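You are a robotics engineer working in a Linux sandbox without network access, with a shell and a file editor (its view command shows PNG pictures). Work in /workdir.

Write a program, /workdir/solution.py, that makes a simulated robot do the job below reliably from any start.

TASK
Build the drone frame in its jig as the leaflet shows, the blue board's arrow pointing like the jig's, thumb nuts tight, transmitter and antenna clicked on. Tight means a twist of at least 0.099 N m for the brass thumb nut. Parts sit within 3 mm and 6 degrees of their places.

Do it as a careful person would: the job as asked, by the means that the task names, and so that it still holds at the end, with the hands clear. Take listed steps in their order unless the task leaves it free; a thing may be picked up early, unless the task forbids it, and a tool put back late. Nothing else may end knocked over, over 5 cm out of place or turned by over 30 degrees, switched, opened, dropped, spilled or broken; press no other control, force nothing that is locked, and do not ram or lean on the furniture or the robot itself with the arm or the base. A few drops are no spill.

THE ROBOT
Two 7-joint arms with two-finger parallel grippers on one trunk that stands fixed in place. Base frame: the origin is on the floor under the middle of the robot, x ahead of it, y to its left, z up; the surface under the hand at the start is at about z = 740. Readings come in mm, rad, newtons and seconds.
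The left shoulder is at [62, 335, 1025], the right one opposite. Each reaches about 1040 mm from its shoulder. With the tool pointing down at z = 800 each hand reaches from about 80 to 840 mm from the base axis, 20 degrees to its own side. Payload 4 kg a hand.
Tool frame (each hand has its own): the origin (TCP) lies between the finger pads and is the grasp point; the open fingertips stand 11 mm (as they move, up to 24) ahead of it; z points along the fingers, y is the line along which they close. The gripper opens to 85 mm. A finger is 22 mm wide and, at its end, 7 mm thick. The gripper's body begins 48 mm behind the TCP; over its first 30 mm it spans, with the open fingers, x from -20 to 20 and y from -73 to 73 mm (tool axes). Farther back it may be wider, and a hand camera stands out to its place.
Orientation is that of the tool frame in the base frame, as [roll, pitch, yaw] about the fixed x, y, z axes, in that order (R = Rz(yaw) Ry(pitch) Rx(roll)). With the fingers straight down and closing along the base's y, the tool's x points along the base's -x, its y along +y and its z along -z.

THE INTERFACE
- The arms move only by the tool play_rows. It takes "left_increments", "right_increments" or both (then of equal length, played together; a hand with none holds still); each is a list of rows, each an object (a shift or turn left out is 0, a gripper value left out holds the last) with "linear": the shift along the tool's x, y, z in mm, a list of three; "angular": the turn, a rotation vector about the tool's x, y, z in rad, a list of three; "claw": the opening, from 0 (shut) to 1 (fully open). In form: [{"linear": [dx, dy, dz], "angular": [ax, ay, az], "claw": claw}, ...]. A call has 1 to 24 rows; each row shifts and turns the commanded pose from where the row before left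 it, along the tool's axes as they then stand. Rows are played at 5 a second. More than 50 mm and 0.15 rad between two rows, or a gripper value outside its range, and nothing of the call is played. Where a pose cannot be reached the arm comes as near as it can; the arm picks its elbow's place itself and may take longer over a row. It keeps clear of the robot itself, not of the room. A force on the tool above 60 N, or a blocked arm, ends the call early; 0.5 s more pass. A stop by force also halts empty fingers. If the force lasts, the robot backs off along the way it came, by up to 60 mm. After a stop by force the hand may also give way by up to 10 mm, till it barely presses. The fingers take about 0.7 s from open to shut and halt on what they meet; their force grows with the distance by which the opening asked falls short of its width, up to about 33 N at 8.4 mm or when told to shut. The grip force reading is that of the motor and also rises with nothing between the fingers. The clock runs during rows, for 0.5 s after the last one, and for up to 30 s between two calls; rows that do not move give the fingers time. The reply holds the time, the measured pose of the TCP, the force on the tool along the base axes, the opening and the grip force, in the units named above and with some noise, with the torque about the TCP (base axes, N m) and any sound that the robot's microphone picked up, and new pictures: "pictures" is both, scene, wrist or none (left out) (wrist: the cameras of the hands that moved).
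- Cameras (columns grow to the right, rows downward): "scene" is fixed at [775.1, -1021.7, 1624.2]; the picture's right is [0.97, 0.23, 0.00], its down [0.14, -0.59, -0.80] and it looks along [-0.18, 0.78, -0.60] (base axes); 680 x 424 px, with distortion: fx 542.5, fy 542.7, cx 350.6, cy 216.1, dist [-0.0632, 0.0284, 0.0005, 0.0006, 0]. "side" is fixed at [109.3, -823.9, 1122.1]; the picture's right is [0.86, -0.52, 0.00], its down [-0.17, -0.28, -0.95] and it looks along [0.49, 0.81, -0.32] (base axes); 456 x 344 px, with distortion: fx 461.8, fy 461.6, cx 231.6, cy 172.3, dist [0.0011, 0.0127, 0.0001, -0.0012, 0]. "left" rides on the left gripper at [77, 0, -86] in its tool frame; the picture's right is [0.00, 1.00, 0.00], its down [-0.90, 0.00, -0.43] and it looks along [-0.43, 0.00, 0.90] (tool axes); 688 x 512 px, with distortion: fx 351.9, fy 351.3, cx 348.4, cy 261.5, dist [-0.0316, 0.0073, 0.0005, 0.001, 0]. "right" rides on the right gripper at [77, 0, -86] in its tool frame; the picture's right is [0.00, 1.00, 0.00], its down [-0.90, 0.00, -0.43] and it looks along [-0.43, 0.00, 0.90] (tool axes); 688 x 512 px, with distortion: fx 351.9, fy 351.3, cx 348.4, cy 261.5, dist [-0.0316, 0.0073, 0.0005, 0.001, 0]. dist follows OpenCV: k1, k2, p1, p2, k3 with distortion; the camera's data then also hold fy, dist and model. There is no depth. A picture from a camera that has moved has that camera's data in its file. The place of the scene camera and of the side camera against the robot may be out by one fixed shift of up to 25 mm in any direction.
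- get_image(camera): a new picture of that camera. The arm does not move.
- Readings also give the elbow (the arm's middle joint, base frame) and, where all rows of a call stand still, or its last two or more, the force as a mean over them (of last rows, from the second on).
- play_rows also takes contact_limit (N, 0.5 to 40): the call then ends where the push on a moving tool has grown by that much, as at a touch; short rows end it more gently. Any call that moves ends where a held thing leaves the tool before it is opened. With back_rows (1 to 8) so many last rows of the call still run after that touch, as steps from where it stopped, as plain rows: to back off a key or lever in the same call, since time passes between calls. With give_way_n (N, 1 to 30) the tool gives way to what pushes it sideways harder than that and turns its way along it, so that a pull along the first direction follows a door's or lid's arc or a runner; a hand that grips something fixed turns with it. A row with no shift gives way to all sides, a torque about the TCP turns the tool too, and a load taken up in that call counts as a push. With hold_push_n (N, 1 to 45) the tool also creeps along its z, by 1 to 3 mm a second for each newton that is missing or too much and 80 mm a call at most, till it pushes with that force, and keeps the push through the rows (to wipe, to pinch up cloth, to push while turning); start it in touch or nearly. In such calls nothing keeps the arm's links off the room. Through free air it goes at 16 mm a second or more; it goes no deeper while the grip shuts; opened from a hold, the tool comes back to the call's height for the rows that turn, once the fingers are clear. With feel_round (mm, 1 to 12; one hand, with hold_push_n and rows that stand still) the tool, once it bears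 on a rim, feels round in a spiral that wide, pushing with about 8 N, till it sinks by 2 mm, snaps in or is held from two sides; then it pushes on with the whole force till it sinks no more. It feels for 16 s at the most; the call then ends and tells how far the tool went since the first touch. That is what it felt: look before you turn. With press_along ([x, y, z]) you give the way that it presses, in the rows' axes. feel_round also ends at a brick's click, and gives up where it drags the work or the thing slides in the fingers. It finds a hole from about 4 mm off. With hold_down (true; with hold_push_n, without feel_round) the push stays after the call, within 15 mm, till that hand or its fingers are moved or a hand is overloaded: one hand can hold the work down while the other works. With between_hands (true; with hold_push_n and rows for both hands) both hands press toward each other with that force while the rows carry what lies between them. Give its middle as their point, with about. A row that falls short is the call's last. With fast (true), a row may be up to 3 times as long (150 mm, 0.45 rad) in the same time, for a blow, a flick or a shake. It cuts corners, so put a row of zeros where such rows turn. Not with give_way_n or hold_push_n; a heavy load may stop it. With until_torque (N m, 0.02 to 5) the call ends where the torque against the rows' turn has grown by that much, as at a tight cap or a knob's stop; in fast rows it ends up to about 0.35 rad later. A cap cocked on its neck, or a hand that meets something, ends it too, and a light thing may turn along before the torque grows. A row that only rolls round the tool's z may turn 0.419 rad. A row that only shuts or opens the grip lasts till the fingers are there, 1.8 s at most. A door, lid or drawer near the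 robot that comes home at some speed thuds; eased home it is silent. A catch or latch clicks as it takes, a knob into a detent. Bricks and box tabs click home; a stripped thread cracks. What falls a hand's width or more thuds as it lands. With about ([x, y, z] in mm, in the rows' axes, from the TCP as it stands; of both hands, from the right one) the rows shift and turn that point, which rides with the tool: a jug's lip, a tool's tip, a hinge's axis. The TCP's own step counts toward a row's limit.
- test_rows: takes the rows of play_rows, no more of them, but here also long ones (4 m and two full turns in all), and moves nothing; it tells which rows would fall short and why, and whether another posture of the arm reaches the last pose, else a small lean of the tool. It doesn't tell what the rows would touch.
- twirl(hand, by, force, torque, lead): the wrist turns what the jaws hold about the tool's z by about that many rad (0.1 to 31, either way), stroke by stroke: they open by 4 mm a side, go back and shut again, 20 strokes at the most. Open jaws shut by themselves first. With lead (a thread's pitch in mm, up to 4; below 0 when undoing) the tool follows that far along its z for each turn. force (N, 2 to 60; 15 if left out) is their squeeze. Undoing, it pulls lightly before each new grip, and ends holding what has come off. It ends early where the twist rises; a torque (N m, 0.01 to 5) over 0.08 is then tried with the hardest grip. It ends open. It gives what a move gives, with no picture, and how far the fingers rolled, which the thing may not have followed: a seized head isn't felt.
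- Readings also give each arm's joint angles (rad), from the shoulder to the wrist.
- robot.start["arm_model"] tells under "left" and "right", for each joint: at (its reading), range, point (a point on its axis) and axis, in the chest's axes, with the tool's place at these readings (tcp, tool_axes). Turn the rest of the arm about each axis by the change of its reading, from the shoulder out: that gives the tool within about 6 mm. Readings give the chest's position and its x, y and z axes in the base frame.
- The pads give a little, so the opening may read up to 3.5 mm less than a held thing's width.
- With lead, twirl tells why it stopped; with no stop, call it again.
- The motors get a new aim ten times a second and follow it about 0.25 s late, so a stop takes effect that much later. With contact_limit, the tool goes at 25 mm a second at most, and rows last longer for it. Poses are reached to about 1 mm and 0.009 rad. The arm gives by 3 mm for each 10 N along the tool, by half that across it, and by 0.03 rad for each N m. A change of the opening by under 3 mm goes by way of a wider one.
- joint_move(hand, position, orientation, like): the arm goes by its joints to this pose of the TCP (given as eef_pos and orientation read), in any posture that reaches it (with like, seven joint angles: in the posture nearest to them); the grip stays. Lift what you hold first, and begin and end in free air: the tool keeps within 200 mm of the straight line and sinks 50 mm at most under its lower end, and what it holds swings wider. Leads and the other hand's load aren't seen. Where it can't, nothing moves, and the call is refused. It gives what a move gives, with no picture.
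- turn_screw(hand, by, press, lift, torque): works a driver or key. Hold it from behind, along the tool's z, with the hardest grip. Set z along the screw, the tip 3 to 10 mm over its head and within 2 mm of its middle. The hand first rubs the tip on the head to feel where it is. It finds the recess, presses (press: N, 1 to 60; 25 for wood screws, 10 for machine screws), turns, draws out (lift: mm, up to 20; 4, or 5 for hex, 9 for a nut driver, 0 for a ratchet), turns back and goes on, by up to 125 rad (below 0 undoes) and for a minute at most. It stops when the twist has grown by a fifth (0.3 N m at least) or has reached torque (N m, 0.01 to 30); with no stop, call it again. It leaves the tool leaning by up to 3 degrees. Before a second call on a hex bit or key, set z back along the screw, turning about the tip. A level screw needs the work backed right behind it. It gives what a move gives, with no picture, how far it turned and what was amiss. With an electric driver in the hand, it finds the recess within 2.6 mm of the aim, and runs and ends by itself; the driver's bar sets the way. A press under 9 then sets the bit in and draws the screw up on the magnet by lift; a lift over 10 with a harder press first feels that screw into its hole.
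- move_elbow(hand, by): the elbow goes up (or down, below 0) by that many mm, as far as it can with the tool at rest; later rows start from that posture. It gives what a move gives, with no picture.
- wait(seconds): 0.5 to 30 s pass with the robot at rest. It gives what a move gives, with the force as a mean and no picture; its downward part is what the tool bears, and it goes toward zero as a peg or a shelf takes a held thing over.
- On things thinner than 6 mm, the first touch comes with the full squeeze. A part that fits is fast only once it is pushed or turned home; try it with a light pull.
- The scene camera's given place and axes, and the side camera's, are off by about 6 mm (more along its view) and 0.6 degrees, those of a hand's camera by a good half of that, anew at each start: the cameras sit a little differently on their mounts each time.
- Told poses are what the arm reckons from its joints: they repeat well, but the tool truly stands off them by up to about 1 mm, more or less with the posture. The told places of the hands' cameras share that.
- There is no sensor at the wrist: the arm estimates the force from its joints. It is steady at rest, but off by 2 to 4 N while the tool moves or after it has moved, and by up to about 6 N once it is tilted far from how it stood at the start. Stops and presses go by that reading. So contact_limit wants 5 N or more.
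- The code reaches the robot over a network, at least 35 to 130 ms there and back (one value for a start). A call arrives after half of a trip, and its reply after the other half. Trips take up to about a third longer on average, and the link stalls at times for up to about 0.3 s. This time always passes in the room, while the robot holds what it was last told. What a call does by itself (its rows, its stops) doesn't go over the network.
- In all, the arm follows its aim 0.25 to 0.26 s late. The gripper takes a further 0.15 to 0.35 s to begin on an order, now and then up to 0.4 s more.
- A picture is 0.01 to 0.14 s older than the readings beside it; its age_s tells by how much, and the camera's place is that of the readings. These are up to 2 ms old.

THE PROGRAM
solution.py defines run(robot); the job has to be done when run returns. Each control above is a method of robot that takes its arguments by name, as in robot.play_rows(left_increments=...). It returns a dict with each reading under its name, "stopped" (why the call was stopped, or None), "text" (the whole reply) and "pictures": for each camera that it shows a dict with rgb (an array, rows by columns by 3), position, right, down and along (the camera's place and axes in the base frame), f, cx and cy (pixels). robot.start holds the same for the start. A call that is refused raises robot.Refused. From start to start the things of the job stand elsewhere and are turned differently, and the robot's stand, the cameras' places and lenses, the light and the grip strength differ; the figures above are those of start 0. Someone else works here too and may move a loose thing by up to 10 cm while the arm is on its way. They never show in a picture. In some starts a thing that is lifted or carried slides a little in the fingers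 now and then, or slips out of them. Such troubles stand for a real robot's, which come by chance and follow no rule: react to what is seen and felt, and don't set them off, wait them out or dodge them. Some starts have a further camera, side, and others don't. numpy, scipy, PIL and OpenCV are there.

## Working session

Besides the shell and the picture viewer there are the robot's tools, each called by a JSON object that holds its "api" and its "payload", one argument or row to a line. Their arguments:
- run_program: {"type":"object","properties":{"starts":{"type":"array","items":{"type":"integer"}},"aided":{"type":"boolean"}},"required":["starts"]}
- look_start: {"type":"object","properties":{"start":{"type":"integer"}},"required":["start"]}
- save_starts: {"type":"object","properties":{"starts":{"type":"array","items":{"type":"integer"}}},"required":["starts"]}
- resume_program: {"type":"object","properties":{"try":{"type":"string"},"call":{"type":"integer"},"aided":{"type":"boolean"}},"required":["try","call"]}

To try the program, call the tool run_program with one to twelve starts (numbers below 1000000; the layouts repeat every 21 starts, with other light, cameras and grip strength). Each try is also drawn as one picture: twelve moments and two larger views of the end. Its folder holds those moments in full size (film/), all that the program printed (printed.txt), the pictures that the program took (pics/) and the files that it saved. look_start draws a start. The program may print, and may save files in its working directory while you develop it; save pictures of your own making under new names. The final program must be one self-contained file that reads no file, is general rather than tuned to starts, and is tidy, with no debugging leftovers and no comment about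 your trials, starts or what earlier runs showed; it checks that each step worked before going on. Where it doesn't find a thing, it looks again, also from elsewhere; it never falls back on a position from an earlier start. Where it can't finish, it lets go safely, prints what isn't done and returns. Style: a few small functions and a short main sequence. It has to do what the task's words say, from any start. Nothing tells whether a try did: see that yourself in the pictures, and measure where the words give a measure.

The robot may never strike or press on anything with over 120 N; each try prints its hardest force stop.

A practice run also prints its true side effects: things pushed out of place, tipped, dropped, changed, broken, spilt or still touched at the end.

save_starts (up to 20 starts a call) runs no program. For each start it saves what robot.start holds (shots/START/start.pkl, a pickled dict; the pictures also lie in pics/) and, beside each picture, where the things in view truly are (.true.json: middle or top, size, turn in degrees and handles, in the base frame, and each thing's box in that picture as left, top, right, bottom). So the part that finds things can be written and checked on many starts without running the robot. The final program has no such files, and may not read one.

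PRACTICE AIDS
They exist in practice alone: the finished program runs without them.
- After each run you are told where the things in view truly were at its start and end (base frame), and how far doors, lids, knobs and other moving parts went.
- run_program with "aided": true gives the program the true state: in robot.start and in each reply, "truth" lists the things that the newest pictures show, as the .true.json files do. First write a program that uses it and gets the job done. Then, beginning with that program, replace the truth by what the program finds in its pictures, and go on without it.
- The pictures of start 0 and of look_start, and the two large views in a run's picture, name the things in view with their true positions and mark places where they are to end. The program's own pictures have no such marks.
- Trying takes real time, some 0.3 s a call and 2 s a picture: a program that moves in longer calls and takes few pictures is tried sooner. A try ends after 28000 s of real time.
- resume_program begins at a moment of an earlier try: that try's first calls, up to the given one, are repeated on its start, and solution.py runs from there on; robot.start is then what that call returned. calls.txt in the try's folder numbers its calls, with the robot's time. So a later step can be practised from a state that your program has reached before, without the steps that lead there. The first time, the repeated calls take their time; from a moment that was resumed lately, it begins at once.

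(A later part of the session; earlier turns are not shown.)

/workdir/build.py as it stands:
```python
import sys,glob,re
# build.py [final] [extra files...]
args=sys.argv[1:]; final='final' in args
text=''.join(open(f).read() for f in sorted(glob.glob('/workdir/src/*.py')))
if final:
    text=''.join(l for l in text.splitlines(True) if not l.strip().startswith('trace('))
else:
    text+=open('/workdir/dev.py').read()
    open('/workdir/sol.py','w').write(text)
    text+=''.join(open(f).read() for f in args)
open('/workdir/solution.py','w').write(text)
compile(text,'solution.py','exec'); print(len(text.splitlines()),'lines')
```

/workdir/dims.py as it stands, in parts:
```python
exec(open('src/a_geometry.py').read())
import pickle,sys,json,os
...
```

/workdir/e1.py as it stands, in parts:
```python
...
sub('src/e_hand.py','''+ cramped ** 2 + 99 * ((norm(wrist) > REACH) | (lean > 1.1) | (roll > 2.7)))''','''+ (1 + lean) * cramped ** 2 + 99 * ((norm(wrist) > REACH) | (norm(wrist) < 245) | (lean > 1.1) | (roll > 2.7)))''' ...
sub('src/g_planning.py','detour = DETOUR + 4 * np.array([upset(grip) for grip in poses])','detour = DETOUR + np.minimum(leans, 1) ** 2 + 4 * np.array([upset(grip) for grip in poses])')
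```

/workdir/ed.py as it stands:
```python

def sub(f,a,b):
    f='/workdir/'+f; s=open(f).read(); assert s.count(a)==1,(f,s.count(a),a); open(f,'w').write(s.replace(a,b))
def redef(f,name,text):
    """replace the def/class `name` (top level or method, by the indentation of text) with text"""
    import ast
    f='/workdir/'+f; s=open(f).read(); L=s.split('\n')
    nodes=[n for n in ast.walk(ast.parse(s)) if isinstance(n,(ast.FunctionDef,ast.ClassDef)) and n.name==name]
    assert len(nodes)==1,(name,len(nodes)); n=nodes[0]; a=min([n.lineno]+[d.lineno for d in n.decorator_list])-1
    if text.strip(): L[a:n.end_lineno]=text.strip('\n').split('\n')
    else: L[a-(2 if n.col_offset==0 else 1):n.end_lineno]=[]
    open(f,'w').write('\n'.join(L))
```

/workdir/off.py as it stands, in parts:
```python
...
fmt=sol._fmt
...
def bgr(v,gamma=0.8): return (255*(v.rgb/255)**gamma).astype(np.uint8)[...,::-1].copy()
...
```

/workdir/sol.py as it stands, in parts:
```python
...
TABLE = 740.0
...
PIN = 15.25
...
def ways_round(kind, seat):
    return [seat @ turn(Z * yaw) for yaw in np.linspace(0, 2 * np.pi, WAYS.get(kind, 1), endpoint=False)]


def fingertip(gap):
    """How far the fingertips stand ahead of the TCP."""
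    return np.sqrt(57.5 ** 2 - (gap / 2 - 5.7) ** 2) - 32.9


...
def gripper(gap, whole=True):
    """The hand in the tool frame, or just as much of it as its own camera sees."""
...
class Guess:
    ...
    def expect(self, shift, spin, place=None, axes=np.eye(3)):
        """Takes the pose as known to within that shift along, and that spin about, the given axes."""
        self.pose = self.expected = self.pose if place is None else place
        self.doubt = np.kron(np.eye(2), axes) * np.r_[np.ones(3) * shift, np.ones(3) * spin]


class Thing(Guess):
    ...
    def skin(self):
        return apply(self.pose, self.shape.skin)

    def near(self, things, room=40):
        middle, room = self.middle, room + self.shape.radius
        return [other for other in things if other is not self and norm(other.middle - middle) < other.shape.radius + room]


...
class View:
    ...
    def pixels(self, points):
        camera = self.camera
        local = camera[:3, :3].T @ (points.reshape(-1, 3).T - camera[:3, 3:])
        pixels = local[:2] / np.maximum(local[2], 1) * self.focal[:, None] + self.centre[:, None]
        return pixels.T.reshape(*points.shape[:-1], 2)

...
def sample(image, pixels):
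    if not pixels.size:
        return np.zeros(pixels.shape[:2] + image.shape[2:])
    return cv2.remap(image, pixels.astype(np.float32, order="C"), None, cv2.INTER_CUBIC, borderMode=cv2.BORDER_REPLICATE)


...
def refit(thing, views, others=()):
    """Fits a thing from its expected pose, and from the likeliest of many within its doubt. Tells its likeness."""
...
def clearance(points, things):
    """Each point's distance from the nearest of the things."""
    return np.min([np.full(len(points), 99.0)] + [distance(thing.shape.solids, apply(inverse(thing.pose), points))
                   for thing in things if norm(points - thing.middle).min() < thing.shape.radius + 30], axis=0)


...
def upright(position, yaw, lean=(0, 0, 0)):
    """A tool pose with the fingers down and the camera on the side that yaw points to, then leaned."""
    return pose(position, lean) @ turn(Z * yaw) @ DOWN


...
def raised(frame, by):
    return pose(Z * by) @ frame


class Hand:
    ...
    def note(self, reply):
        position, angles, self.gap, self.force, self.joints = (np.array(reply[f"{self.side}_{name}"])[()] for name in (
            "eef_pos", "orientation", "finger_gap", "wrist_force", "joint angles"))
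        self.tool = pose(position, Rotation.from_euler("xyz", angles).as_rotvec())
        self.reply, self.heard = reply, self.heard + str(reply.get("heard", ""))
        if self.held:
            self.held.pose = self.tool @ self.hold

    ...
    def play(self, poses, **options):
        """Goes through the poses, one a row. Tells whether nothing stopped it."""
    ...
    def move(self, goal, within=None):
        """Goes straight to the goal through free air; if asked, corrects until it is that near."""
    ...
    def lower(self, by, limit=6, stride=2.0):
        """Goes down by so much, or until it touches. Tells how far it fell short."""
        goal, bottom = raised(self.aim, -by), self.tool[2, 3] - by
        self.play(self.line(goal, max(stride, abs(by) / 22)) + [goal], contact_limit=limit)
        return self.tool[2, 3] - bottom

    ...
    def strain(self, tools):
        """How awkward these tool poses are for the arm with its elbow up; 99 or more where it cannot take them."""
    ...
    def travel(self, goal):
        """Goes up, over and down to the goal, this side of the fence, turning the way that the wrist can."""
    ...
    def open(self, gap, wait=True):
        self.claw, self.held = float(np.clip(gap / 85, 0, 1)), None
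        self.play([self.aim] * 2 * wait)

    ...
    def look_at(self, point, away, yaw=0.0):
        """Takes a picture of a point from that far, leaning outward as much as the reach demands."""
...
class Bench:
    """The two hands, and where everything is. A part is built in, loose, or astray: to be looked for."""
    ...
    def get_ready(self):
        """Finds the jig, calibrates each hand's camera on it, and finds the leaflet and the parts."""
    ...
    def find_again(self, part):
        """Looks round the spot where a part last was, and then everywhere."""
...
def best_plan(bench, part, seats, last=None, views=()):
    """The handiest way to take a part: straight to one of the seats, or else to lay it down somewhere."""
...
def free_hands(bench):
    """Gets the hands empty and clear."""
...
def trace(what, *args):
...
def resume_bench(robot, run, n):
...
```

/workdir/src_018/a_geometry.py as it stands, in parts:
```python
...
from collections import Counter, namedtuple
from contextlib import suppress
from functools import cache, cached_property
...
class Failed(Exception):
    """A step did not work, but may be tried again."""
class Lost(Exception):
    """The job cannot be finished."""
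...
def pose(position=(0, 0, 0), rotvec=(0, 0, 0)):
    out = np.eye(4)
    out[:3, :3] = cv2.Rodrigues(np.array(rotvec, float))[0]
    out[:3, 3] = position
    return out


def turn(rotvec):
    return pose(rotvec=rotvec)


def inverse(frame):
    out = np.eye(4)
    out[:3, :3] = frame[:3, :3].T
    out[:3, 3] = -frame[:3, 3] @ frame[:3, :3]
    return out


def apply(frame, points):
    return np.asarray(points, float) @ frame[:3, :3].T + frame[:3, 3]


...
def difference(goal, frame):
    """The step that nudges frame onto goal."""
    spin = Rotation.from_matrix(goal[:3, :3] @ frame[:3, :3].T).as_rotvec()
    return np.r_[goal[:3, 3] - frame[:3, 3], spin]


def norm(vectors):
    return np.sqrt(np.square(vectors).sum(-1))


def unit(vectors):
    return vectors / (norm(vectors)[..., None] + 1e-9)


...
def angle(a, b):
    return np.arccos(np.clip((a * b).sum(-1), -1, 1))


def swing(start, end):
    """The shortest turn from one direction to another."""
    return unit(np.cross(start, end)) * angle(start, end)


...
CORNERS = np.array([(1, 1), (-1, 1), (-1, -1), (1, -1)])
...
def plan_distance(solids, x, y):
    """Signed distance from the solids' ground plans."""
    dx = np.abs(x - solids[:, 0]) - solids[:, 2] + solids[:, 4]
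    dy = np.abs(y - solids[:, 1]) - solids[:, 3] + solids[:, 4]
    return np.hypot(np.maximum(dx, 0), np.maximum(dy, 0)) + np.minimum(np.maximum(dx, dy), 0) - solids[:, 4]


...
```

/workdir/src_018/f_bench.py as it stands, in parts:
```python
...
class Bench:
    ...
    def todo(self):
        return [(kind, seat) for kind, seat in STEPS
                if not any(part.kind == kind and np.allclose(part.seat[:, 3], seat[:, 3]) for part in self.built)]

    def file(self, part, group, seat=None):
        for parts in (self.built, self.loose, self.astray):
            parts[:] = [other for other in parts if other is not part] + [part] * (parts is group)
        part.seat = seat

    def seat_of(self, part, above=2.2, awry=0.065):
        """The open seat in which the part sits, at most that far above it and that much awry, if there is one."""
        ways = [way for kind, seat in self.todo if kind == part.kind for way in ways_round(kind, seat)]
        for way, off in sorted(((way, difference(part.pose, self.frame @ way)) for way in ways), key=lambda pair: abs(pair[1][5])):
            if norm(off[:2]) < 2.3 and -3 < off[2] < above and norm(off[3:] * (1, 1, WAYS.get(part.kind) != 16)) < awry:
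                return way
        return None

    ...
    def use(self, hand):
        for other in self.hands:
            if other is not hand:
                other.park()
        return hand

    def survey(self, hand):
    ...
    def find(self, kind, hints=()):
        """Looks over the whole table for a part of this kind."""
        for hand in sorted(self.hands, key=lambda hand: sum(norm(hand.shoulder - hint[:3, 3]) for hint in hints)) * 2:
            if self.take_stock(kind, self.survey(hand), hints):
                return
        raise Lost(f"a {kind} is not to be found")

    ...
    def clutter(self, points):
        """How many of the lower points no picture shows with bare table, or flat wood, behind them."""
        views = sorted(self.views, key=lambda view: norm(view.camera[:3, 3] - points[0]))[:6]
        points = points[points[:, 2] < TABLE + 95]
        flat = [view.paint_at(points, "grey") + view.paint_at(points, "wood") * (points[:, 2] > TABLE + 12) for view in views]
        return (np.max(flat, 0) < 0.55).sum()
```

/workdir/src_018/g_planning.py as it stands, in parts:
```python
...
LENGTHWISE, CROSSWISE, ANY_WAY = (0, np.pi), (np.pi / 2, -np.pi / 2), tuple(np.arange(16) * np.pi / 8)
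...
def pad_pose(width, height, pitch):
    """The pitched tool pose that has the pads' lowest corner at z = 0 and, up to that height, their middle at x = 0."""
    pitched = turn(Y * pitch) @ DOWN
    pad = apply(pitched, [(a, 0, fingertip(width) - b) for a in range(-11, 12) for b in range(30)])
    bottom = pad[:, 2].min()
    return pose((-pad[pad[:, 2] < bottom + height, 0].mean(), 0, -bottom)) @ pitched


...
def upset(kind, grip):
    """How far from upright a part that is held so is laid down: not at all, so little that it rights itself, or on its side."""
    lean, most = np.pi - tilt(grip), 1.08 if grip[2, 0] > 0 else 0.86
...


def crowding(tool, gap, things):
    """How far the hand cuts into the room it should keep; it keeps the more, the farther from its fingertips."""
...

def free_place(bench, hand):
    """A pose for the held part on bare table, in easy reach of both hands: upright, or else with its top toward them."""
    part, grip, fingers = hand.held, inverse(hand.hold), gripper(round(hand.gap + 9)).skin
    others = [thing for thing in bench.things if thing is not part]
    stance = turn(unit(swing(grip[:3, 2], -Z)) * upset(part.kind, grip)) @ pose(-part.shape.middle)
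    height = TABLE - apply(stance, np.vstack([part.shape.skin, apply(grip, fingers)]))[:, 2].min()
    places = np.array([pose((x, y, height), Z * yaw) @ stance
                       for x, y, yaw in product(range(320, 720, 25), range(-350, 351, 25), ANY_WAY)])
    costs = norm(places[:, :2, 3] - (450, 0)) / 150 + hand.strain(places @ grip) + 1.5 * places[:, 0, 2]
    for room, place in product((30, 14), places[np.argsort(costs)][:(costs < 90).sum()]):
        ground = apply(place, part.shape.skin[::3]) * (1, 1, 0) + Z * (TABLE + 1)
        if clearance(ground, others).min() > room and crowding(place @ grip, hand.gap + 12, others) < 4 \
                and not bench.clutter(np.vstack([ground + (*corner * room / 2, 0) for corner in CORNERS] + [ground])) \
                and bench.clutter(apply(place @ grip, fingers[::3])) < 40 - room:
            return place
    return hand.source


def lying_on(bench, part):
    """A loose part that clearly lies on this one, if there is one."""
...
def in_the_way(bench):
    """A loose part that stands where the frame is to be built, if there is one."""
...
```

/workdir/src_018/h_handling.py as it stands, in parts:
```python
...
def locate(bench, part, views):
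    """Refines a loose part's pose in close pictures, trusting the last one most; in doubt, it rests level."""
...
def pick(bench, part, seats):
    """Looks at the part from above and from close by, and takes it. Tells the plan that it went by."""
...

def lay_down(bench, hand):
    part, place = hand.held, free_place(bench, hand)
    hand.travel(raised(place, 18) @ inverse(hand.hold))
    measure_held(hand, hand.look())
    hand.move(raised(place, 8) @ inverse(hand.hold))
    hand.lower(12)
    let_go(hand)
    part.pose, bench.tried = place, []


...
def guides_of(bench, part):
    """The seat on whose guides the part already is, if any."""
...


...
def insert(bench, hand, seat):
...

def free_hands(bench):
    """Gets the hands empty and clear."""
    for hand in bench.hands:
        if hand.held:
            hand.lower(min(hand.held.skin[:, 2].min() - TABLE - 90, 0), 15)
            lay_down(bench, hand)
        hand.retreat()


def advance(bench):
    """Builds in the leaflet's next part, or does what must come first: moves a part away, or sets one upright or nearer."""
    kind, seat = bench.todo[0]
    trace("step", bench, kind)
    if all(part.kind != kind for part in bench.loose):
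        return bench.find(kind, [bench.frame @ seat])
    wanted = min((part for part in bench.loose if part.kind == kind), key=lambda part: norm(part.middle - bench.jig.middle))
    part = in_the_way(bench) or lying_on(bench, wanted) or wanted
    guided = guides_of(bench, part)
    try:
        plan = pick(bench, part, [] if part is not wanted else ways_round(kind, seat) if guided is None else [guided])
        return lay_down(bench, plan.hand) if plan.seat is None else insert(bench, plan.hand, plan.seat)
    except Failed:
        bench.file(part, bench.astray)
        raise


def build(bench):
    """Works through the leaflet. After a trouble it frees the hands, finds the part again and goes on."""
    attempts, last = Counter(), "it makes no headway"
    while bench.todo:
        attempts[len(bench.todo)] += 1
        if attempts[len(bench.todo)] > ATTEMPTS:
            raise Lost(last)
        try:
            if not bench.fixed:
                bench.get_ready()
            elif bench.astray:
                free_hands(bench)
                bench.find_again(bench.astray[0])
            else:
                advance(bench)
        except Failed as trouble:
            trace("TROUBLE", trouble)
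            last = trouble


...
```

```bash
cd /workdir; export OMP_NUM_THREADS=1 OPENBLAS_NUM_THREADS=1
python - <<'E'
from ed import *
s=open('src/h_handling.py').read()
i=s.index('\n\ndef free_hands')
open('src/j_main.py','w').write('\n\n# ---------------------------------------------------------------- the job\n'+s[i+1:])
open('src/h_handling.py','w').write(s[:i])
redef('src/g_planning.py','free_place','''
def vacant(bench, load, tools, things, room):
    """Tells whether the table is bare under and round these points, and nothing is in the way of these (tool, gap)."""
    ground = load * (1, 1, 0) + Z * (TABLE + 1)
    return clearance(ground, things).min() > room \\
        and not bench.clutter(np.vstack([ground + (*corner * room / 2, 0) for corner in CORNERS] + [ground])) \\
        and all(crowding(tool, gap + 3, things) < 4 and bench.clutter(apply(tool, gripper(round(gap)).skin[::3])) < 40 - room
                for tool, gap in tools)


def free_place(bench, hand):
    """A pose for the held part on bare table, in easy reach of both hands: upright, or else with its top toward them."""
    part, grip, fingers = hand.held, inverse(hand.hold), gripper(round(hand.gap + 9)).skin
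    others = [thing for thing in bench.things if thing is not part]
    stance = turn(unit(swing(grip[:3, 2], -Z)) * upset(part.kind, grip)) @ pose(-part.shape.middle)
    height = TABLE - apply(stance, np.vstack([part.shape.skin, apply(grip, fingers)]))[:, 2].min()
    places = np.array([pose((x, y, height), Z * yaw) @ stance
                       for x, y, yaw in product(range(320, 720, 25), range(-350, 351, 25), ANY_WAY)])
    costs = norm(places[:, :2, 3] - (450, 0)) / 150 + hand.strain(places @ grip) + 1.5 * places[:, 0, 2]
    for room, place in product((30, 14), places[np.argsort(costs)][:(costs < 90).sum()]):
        if vacant(bench, apply(place, part.shape.skin[::3]), [(place @ grip, hand.gap + 9)], others, room):
            return place
    return hand.source
''')
sub('src/h_handling.py','''def lay_down(bench, hand):
    part, place = hand.held, free_place(bench, hand)
''','''def lay_down(hand, place):
    part = hand.held
''')
sub('src/h_handling.py','''    part.pose, bench.tried = place, []
''','''    part.pose, bench.tried = place, []
''')
sub('src/h_handling.py','def lay_down(hand, place):','def lay_down(bench, hand, place):')
sub('src/j_main.py','''            lay_down(bench, hand)
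''','''            lay_down(bench, hand, free_place(bench, hand))
''')
redef('src/j_main.py','advance','''
def advance(bench):
    """Builds in the leaflet's next part, or does what must come first: frees it, moves one away, sets it upright or nearer."""
    kind, seat = bench.todo[0]
    trace("step", bench, kind)
    if all(part.kind != kind for part in bench.loose):
        return bench.find(kind, [bench.frame @ seat])
    wanted = min((part for part in bench.loose if part.kind == kind), key=lambda part: norm(part.middle - bench.jig.middle))
    for top in wanted.near(bench.loose, 0):
        if (kind, top.kind) == ("middle plate", "top plate"):
            with bench.handling(wanted, top):
                part_plates(bench, wanted, top)
    part = in_the_way(bench) or lying_on(bench, wanted) or wanted
    guided = guides_of(bench, part)
    with bench.handling(part):
        plan = pick(bench, part, [] if part is not wanted else ways_round(kind, seat) if guided is None else [guided])
        if plan.seat is None:
            return lay_down(bench, plan.hand, free_place(bench, plan.hand))
        return insert(bench, plan.hand, plan.seat)
''')
sub('src/j_main.py','last = trouble','last = str(trouble)')
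sub('src/a_geometry.py','from contextlib import suppress','from contextlib import contextmanager, suppress')
sub('src/f_bench.py','''    def seat_of(self''','''    @contextmanager
    def handling(self, *parts):
        """After a trouble, these parts may be anywhere."""
        try:
            yield
        except Failed:
            for part in parts:
                self.file(part, self.astray)
            raise

    def seat_of(self''')
open('src/i_parting.py','w').write('''

# ---------------------------------------------------------------- parting plates that stick together

PRESS, PULL, STROKE = 42, 30, 35


def examine(bench, plate, top):
    """Looks at the two plates from both sides. Tells whether the top plate's pad touches the middle plate."""
    spot = (plate.middle + top.middle) / 2
    hand = bench.use(min(bench.hands, key=lambda hand: norm(hand.shoulder - spot)))
    hand.open(85, wait=False)
    views = [hand.look_at(spot + (30, y, 0), 230) for y in (-50, 50)]
    for part in (plate, top):
        part.expect((7, 7, 1), (0.01, 0.01, 0.1))
        refit(part, views)
        locate(bench, part, views)
    trace("EXP", "pair", inverse(plate.pose) @ top.pose)
    return clearance(top.skin[top.shape.skin[:, 2] > 3], [plate]).min() < 2.2


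def line_of_pull(plate, top, stalls):
    """A pin and a spot on the top plate, in the middle plate's frame, by which the two slide apart without twisting.

    A top plate that lies right across the other goes off lengthwise, any other sideways; after a stall, the other way.
    """
    place, grid = inverse(plate.pose) @ top.pose, np.array(list(product(range(-44, 45, 2), range(-20, 21, 2), (3,))))
    spots = apply(place, grid)
    beyond = plan_distance(plate.shape.solids[:1], *spots.T[:2])
    centre = spots[beyond <= max(beyond.min(), 0)].mean(0)
    axis = (stalls + (min(spots[:, 1].max(), -spots[:, 1].min()) < 32)) % 2
    way = np.eye(3)[axis] * np.sign(place[axis, 3])

    def cost(ends):
        line = ends[1] - ends[0]
        return angle(unit(line), way) ** 2 + (np.cross(unit(line), centre - ends[0])[2] / 12) ** 2 + max(58 - norm(line), 0)

    bare = (beyond > 5) | (plan_distance(top.shape.solids[1:], *grid.T[:2]) < -3)
    return np.array(min(product(np.c_[CORNERS * PIN, [2] * 4], spots[bare]), key=cost))


def pulling_stance(bench, pin, spot):
    """The hand that hooks the pin with one of its open fingers and its pose; the hand that presses on the spot and its pose."""
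    way = unit((spot - pin) * (1, 1, 0))
    puller, holder = sorted(bench.hands, key=lambda hand: hand.shoulder @ way)
    yaw = np.arctan2(way[1], way[0])
    hook = upright(pin - 36 * way + (7 + fingertip(85)) * Z, yaw - np.sign(way[1]) * np.pi / 2)
    return puller, hook, holder, pose(spot, Z * yaw) @ pad_pose(0, 1, 0.25)


def pulling_place(bench, hand, top, line):
    """A pose for the held plate on bare table, with the line of pull running from hand to hand and room to slide along it."""
    plate, grip, way = hand.held, inverse(hand.hold), unit((line[1] - line[0]) * (1, 1, 0))
    others = [thing for thing in bench.things if thing not in (plate, top)]
    load = np.vstack([apply(inverse(plate.pose), top.skin[::5])] + [plate.shape.skin[::5] - by * way for by in (0, 35, 70)])
    yaws = np.add.outer(CROSSWISE, (-0.25, 0, 0.25)).ravel() - np.arctan2(way[1], way[0])
    choices = []
    for x, y, yaw in product(range(280, 600, 20), range(-260, 261, 20), yaws):
        place = pose((x, y, TABLE + 1), Z * yaw) @ pose(-line[1] * (1, 1, 0))
        puller, hook, holder, press = pulling_stance(bench, *apply(place, line))
        tools = [(place @ grip, hand.gap + 9), (press, 0), (hook, 82), (pose(place[:3, :3] @ way * -70) @ hook, 82)]
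        choices.append((hand.strain(place @ grip) + puller.strain(hook) + holder.strain(press), place, tools))
    for room, (cost, place, tools) in product((25, 12, 2), sorted(choices, key=lambda choice: choice[0])):
        if cost < 90 and vacant(bench, apply(place, load), tools, others, room):
            trace("EXP", "place", place, room, cost)
            return place
    raise Failed("there is no room to pull the plates apart")


def pull_apart(bench, plate, top, line):
    """One hand holds the top plate down while the other draws the middle plate off it, for a stroke or until it sticks."""
    puller, hook, holder, press = pulling_stance(bench, *apply(plate.pose, line))
    way, spans = unit((press - hook)[:3, 3] * (1, 1, 0)), []

    def tug(force, rows):
        apart = (holder.tool - press - puller.tool + hook)[:3, 3]
        spans.append(apart @ way)
        shift = 0.4 * (apart + way * ((puller.force - slack) @ way - force - spans[-1]))
        puller.play([pose(shift) @ puller.aim] * rows, contact_limit=40)
        holder.note(puller.reply)
        trace("tug", spans[-1], puller.force - slack, holder.force, apart - way * spans[-1], difference(holder.tool, press)[:3] @ way)

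    bench.use(puller).open(85, wait=False)
    puller.travel(raised(hook, 30))
    puller.move(raised(hook, 16), within=0.7)
    if puller.lower(16) > 4:
        raise Failed("the finger does not get behind the pin")
    slack = puller.force
    try:
        holder.open(0, wait=False)
        holder.travel(pose(50 * way + 60 * Z) @ press)
        holder.move(raised(press, 6), within=0.7)
        holder.lower(10)
        holder.play([holder.aim] * 12, hold_push_n=PRESS, press_along=(-holder.aim[2, :3]).tolist(), hold_down=True)
        while max(spans, default=0) < STROKE and (len(spans) < 30 or spans[-1] - spans[-20] > 0.6):
            tug(PULL, 12)
        for _ in range(8):
            tug(0, 2)
    finally:
        for hand, start, part, away in ((holder, press, top, 30), (puller, hook, plate, 2)):
            part.pose = pose((hand.tool - start)[:3, 3] * (1, 1, 0)) @ part.pose
            hand.play(hand.line(pose(away * way + 60 * Z) @ hand.aim, 10), contact_limit=40)
            hand.aim = hand.tool


def part_plates(bench, plate, top):
    """The top plate's pad may stick to the middle plate. Then both are carried to a free place and slid apart, stroke by stroke."""
    stalls = 0
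    while examine(bench, plate, top):
        if stalls > 3:
            raise Lost("the top plate sticks to the middle plate and does not come off")
        for hand in bench.hands:
            bench.survey(hand)
        hand = pick(bench, plate, []).hand
        before = inverse(plate.pose) @ top.pose
        lay_down(bench, hand, pulling_place(bench, hand, top, line_of_pull(plate, top, stalls)))
        top.pose = plate.pose @ before
        examine(bench, plate, top)
        stalls += pull_apart(bench, plate, top, line_of_pull(plate, top, stalls)) < 3
''')
E
python build.py
```

```text
1696 lines
```

```bash
cd /workdir; export OMP_NUM_THREADS=1 OPENBLAS_NUM_THREADS=1; python - <<'E'
from ed import *
sub('src/i_parting.py','''        for hand in bench.hands:
            bench.survey(hand)
''','')
sub('src/i_parting.py','''        examine(bench, plate, top)
        stalls += pull_apart(bench, plate, top, line_of_pull(plate, top, stalls)) < 3
''','''        if examine(bench, plate, top):
            stalls += pull_apart(bench, plate, top, line_of_pull(plate, top, stalls)) < 3
''')
sub('src/i_parting.py','''            hand.aim = hand.tool
''','''            hand.aim = hand.tool
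    return max(spans) - max(spans[:10])
''')
sub('src/i_parting.py','''draws the middle plate off it, for a stroke or until it sticks."""''','''draws the middle plate off it. Tells how far it slid."""''')
E
python build.py; cat > t_v.py <<'E'
from off import *
ims=[]
sol.trace=lambda w,*a: print('  ',*map(fmt,a)) if w=='EXP' else None
for r in (148,149,152,154,157,165,166,167):
    b=sol.resume_bench(None,f'018_start{r}',5)
    plate,top=(next(p for p in b.loose if p.kind==k) for k in ('middle plate','top plate'))
    rel=inverse(plate.pose)@top.pose
    print(r,fmt(rel),clearance(top.skin[top.shape.skin[:, 2] > 3], [plate]).min().round(1),lying_on(b,plate) and lying_on(b,plate).kind)
    for h in b.hands: h.tool=h.aim
    plan=best_plan(b,plate,[]); h=plan.hand; h.held,h.hold,h.gap=plate,inverse(plan.grip.pose),plan.grip.width
    im=np.zeros((450,360,3),np.uint8)
    g=np.stack(np.meshgrid(np.arange(360)*2+150.,450-np.arange(450)*2.),-1); g=np.concatenate([g,np.full((450,360,1),TABLE)],-1); best=np.full((450,360),1e9)
    for v in b.views:
        px=v.pixels(g); d=norm(px-(344,200))+1e6*((px[...,1]>340)|(px[...,1]<0)); m=d<best; best[m]=d[m]; im[m]=sample(bgr(v),px)[m]
    P=lambda p:(int((p[0]-150)/2),int((450-p[1])/2))
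    for st,col in ((0,(0,0,255)),(1,(255,0,0))):
        t=time.time(); line=line_of_pull(plate,top,st)
        try:
            place=pulling_place(b,h,top,line); print('    ',line.round().tolist(),round(time.time()-t,1),'s')
            for p in np.vstack([apply(place,plate.shape.skin),apply(place@rel,top.shape.skin)]): cv2.circle(im,P(p),1,col,-1)
            cv2.line(im,*map(P,apply(place,line)),(0,255,0),2)
        except Failed as e: print('   ',e,time.time()-t)
    ims.append(im); del b
grid(ims,4)
E
python t_v.py
```

```text
1695 lines
148 [32.69 9.47 -1.25 y-101.5 t-0.2,-0.4] -0.3 None
   place [320.06 -142.45 741.00 y-58.4 t0.0,0.0] 12 2.32
     [[-15.0, 15.0, 2.0], [42.0, -3.0, 2.0]] 7.1 s
   place [302.71 -120.28 741.00 y20.4 t0.0,0.0] 12 3.17
     [[15.0, -15.0, 2.0], [56.0, 44.0, 2.0]] 7.0 s
149 [-53.78 -22.07 -1.40 y71.5 t0.3,-0.3] 0.2 None
   place [483.22 -158.19 741.00 y-139.3 t0.0,0.0] 25 0.47
     [[-15.0, 15.0, 2.0], [-66.0, -20.0, 2.0]] 4.4 s
   place [459.03 -233.85 741.00 y-94.4 t0.0,0.0] 25 1.17
     [[15.0, -15.0, 2.0], [-54.0, -3.0, 2.0]] 3.7 s
152 [47.41 -12.68 -1.41 y166.6 t-0.4,-0.5] -0.0 None
   place [383.63 -104.28 741.00 y-24.8 t0.0,0.0] 25 0.39
     [[15.0, 15.0, 2.0], [56.0, -35.0, 2.0]] 4.3 s
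   place [350.26 32.40 741.00 y-82.2 t0.0,0.0] 25 1.36
     [[-15.0, -15.0, 2.0], [93.0, -3.0, 2.0]] 3.1 s
154 [39.64 5.43 -1.04 y-85.0 t-0.1,0.1] 0.6 None
   place [357.93 -8.03 741.00 y-90.5 t0.0,0.0] 25 0.72
     [[-15.0, -15.0, 2.0], [52.0, 3.0, 2.0]] 4.5 s
   place [383.48 -116.20 741.00 y25.4 t0.0,0.0] 25 0.62
     [[15.0, -15.0, 2.0], [57.0, 35.0, 2.0]] 3.4 s
157 [-27.19 -42.22 -1.01 y83.4 t-1.1,-0.9] -0.0 None
   place [366.31 -56.07 741.00 y-178.8 t0.0,0.0] 25 0.52
     [[-15.0, 15.0, 2.0], [-35.0, -55.0, 2.0]] 4.0 s
   place [425.65 -118.64 741.00 y-137.7 t0.0,0.0] 25 0.49
     [[15.0, 15.0, 2.0], [-37.0, -19.0, 1.0]] 2.6 s
165 [45.66 7.62 -1.35 y-11.7 t-0.4,-0.1] 0.2 None
   place [363.83 144.00 741.00 y41.4 t0.0,0.0] 25 1.09
     [[15.0, -15.0, 2.0], [64.0, 18.0, 2.0]] 4.4 s
   place [357.69 58.56 741.00 y83.7 t0.0,0.0] 25 1.98
     [[-15.0, 15.0, 2.0], [61.0, 4.0, 2.0]] 3.8 s
166 [-79.75 -7.23 -0.74 y-133.2 t-0.0,0.6] 0.7 None
   place [372.03 63.24 741.00 y-112.1 t0.0,0.0] 25 0.46
     [[15.0, 15.0, 2.0], [-63.0, 5.0, 2.0]] 3.3 s
   place [384.09 76.63 741.00 y-121.7 t0.0,0.0] 25 0.38
     [[-15.0, 15.0, 2.0], [-73.0, -3.0, 2.0]] 2.3 s
167 [-4.74 -8.70 -0.97 y73.2 t-0.1,0.1] 0.4 None
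   place [468.43 -145.71 741.00 y-149.6 t0.0,0.0] 25 0.42
     [[15.0, 15.0, 2.0], [-33.0, -34.0, 2.0]] 4.0 s
   place [442.20 -135.78 741.00 y143.6 t0.0,0.0] 25 0.50
     [[-15.0, 15.0, 2.0], [7.0, -39.0, 2.0]] 2.3 s
```

View /workdir/view/a.png

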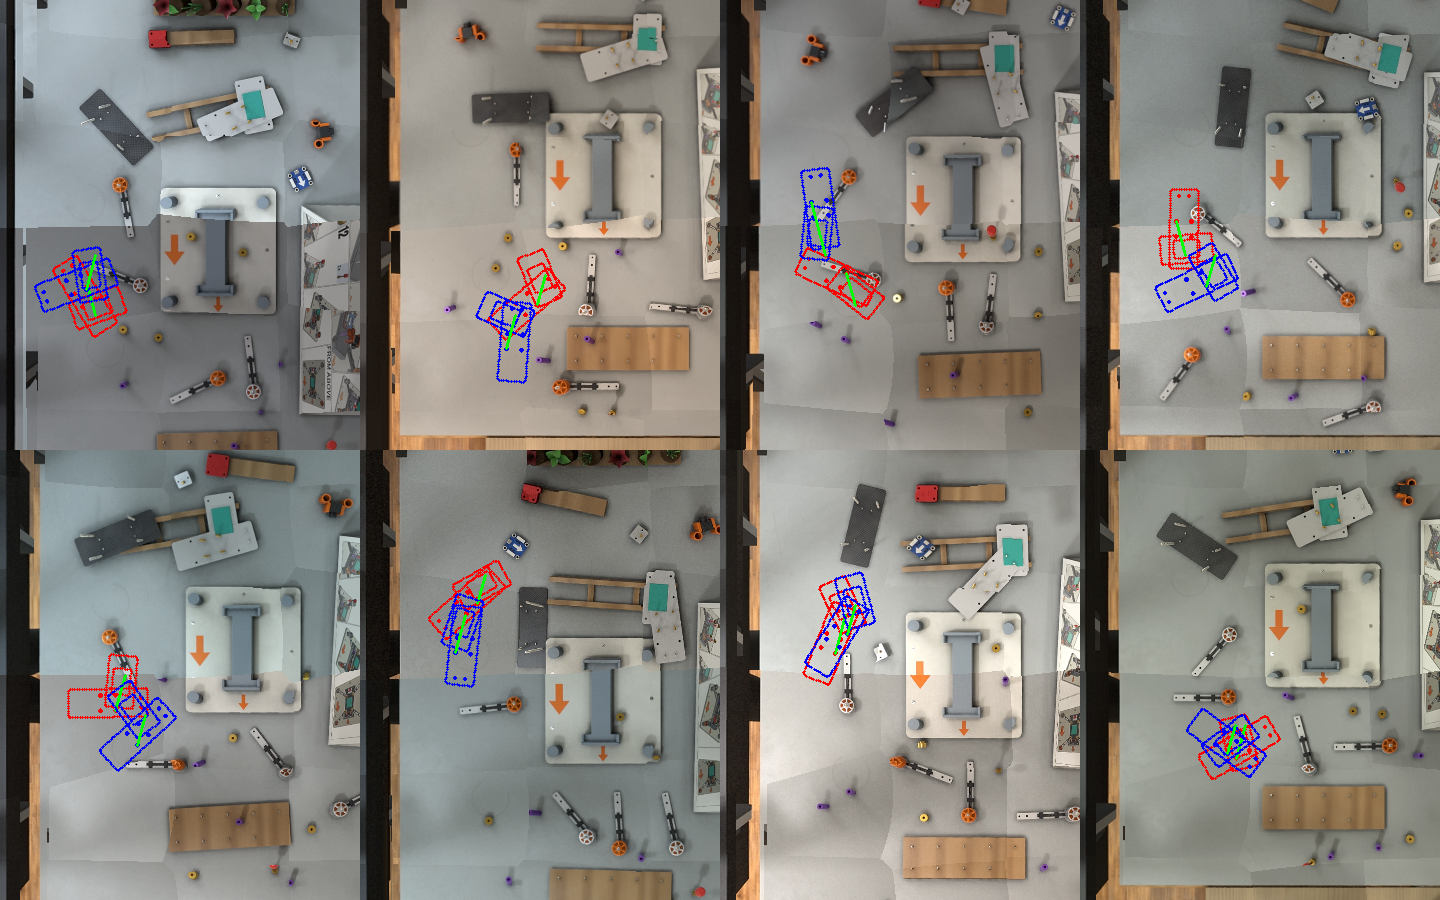

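```bash
cd /workdir; cp p_sep.py p_sep_033.py; cat > p_sep.py <<'E'


def fresh_bench(robot):
    import glob
    for f in glob.glob("/workdir/runs/018_start*/state00.pkl"):
        L = {k: p for k, p, _ in _pk.load(open(f, "rb"))["loose"]}
        T = {t["name"]: t for t in robot.start["truth"]}
        if norm(L["top plate"][:2, 3] - T["top plate"]["centre"][:2]) < 4:
            b = resume_bench(robot, f.split("/")[-2], 0)
            for h in b.hands:
                h.claw = 1.0
            return b
    b = Bench(robot); b.get_ready(); trace("step", b, "none")
    return b

def run(robot):
    bench = fresh_bench(robot)
    jobs = ["part", "top plate", "top plate", "middle plate"]
    for _ in range(14):
        try:
            if bench.astray:
                free_hands(bench); bench.find_again(bench.astray[0]); continue
            mid, top = (next(p for p in bench.loose if p.kind == k) for k in ("middle plate", "top plate"))
            with bench.handling(mid, top):
                if jobs[0] == "part":
                    part_plates(bench, mid, top)
                    if lying_on(bench, top): jobs.insert(1, "middle plate")
                else:
                    hand = pick(bench, top if jobs[0] == "top plate" else mid, []).hand
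                    lay_down(bench, hand, free_place(bench, hand))
            trace("EXP", "done", jobs.pop(0))
            if not jobs: break
        except Failed as e:
            trace("TROUBLE", e)
        except Lost as e:
            trace("TROUBLE", "LOST", e); break
    free_hands(bench)
    import resource; trace("EXP", "rss", resource.getrusage(0).ru_maxrss // 1000, "cpu", _time.process_time())
E
python build.py p_sep.py
```

```text
1733 lines
```

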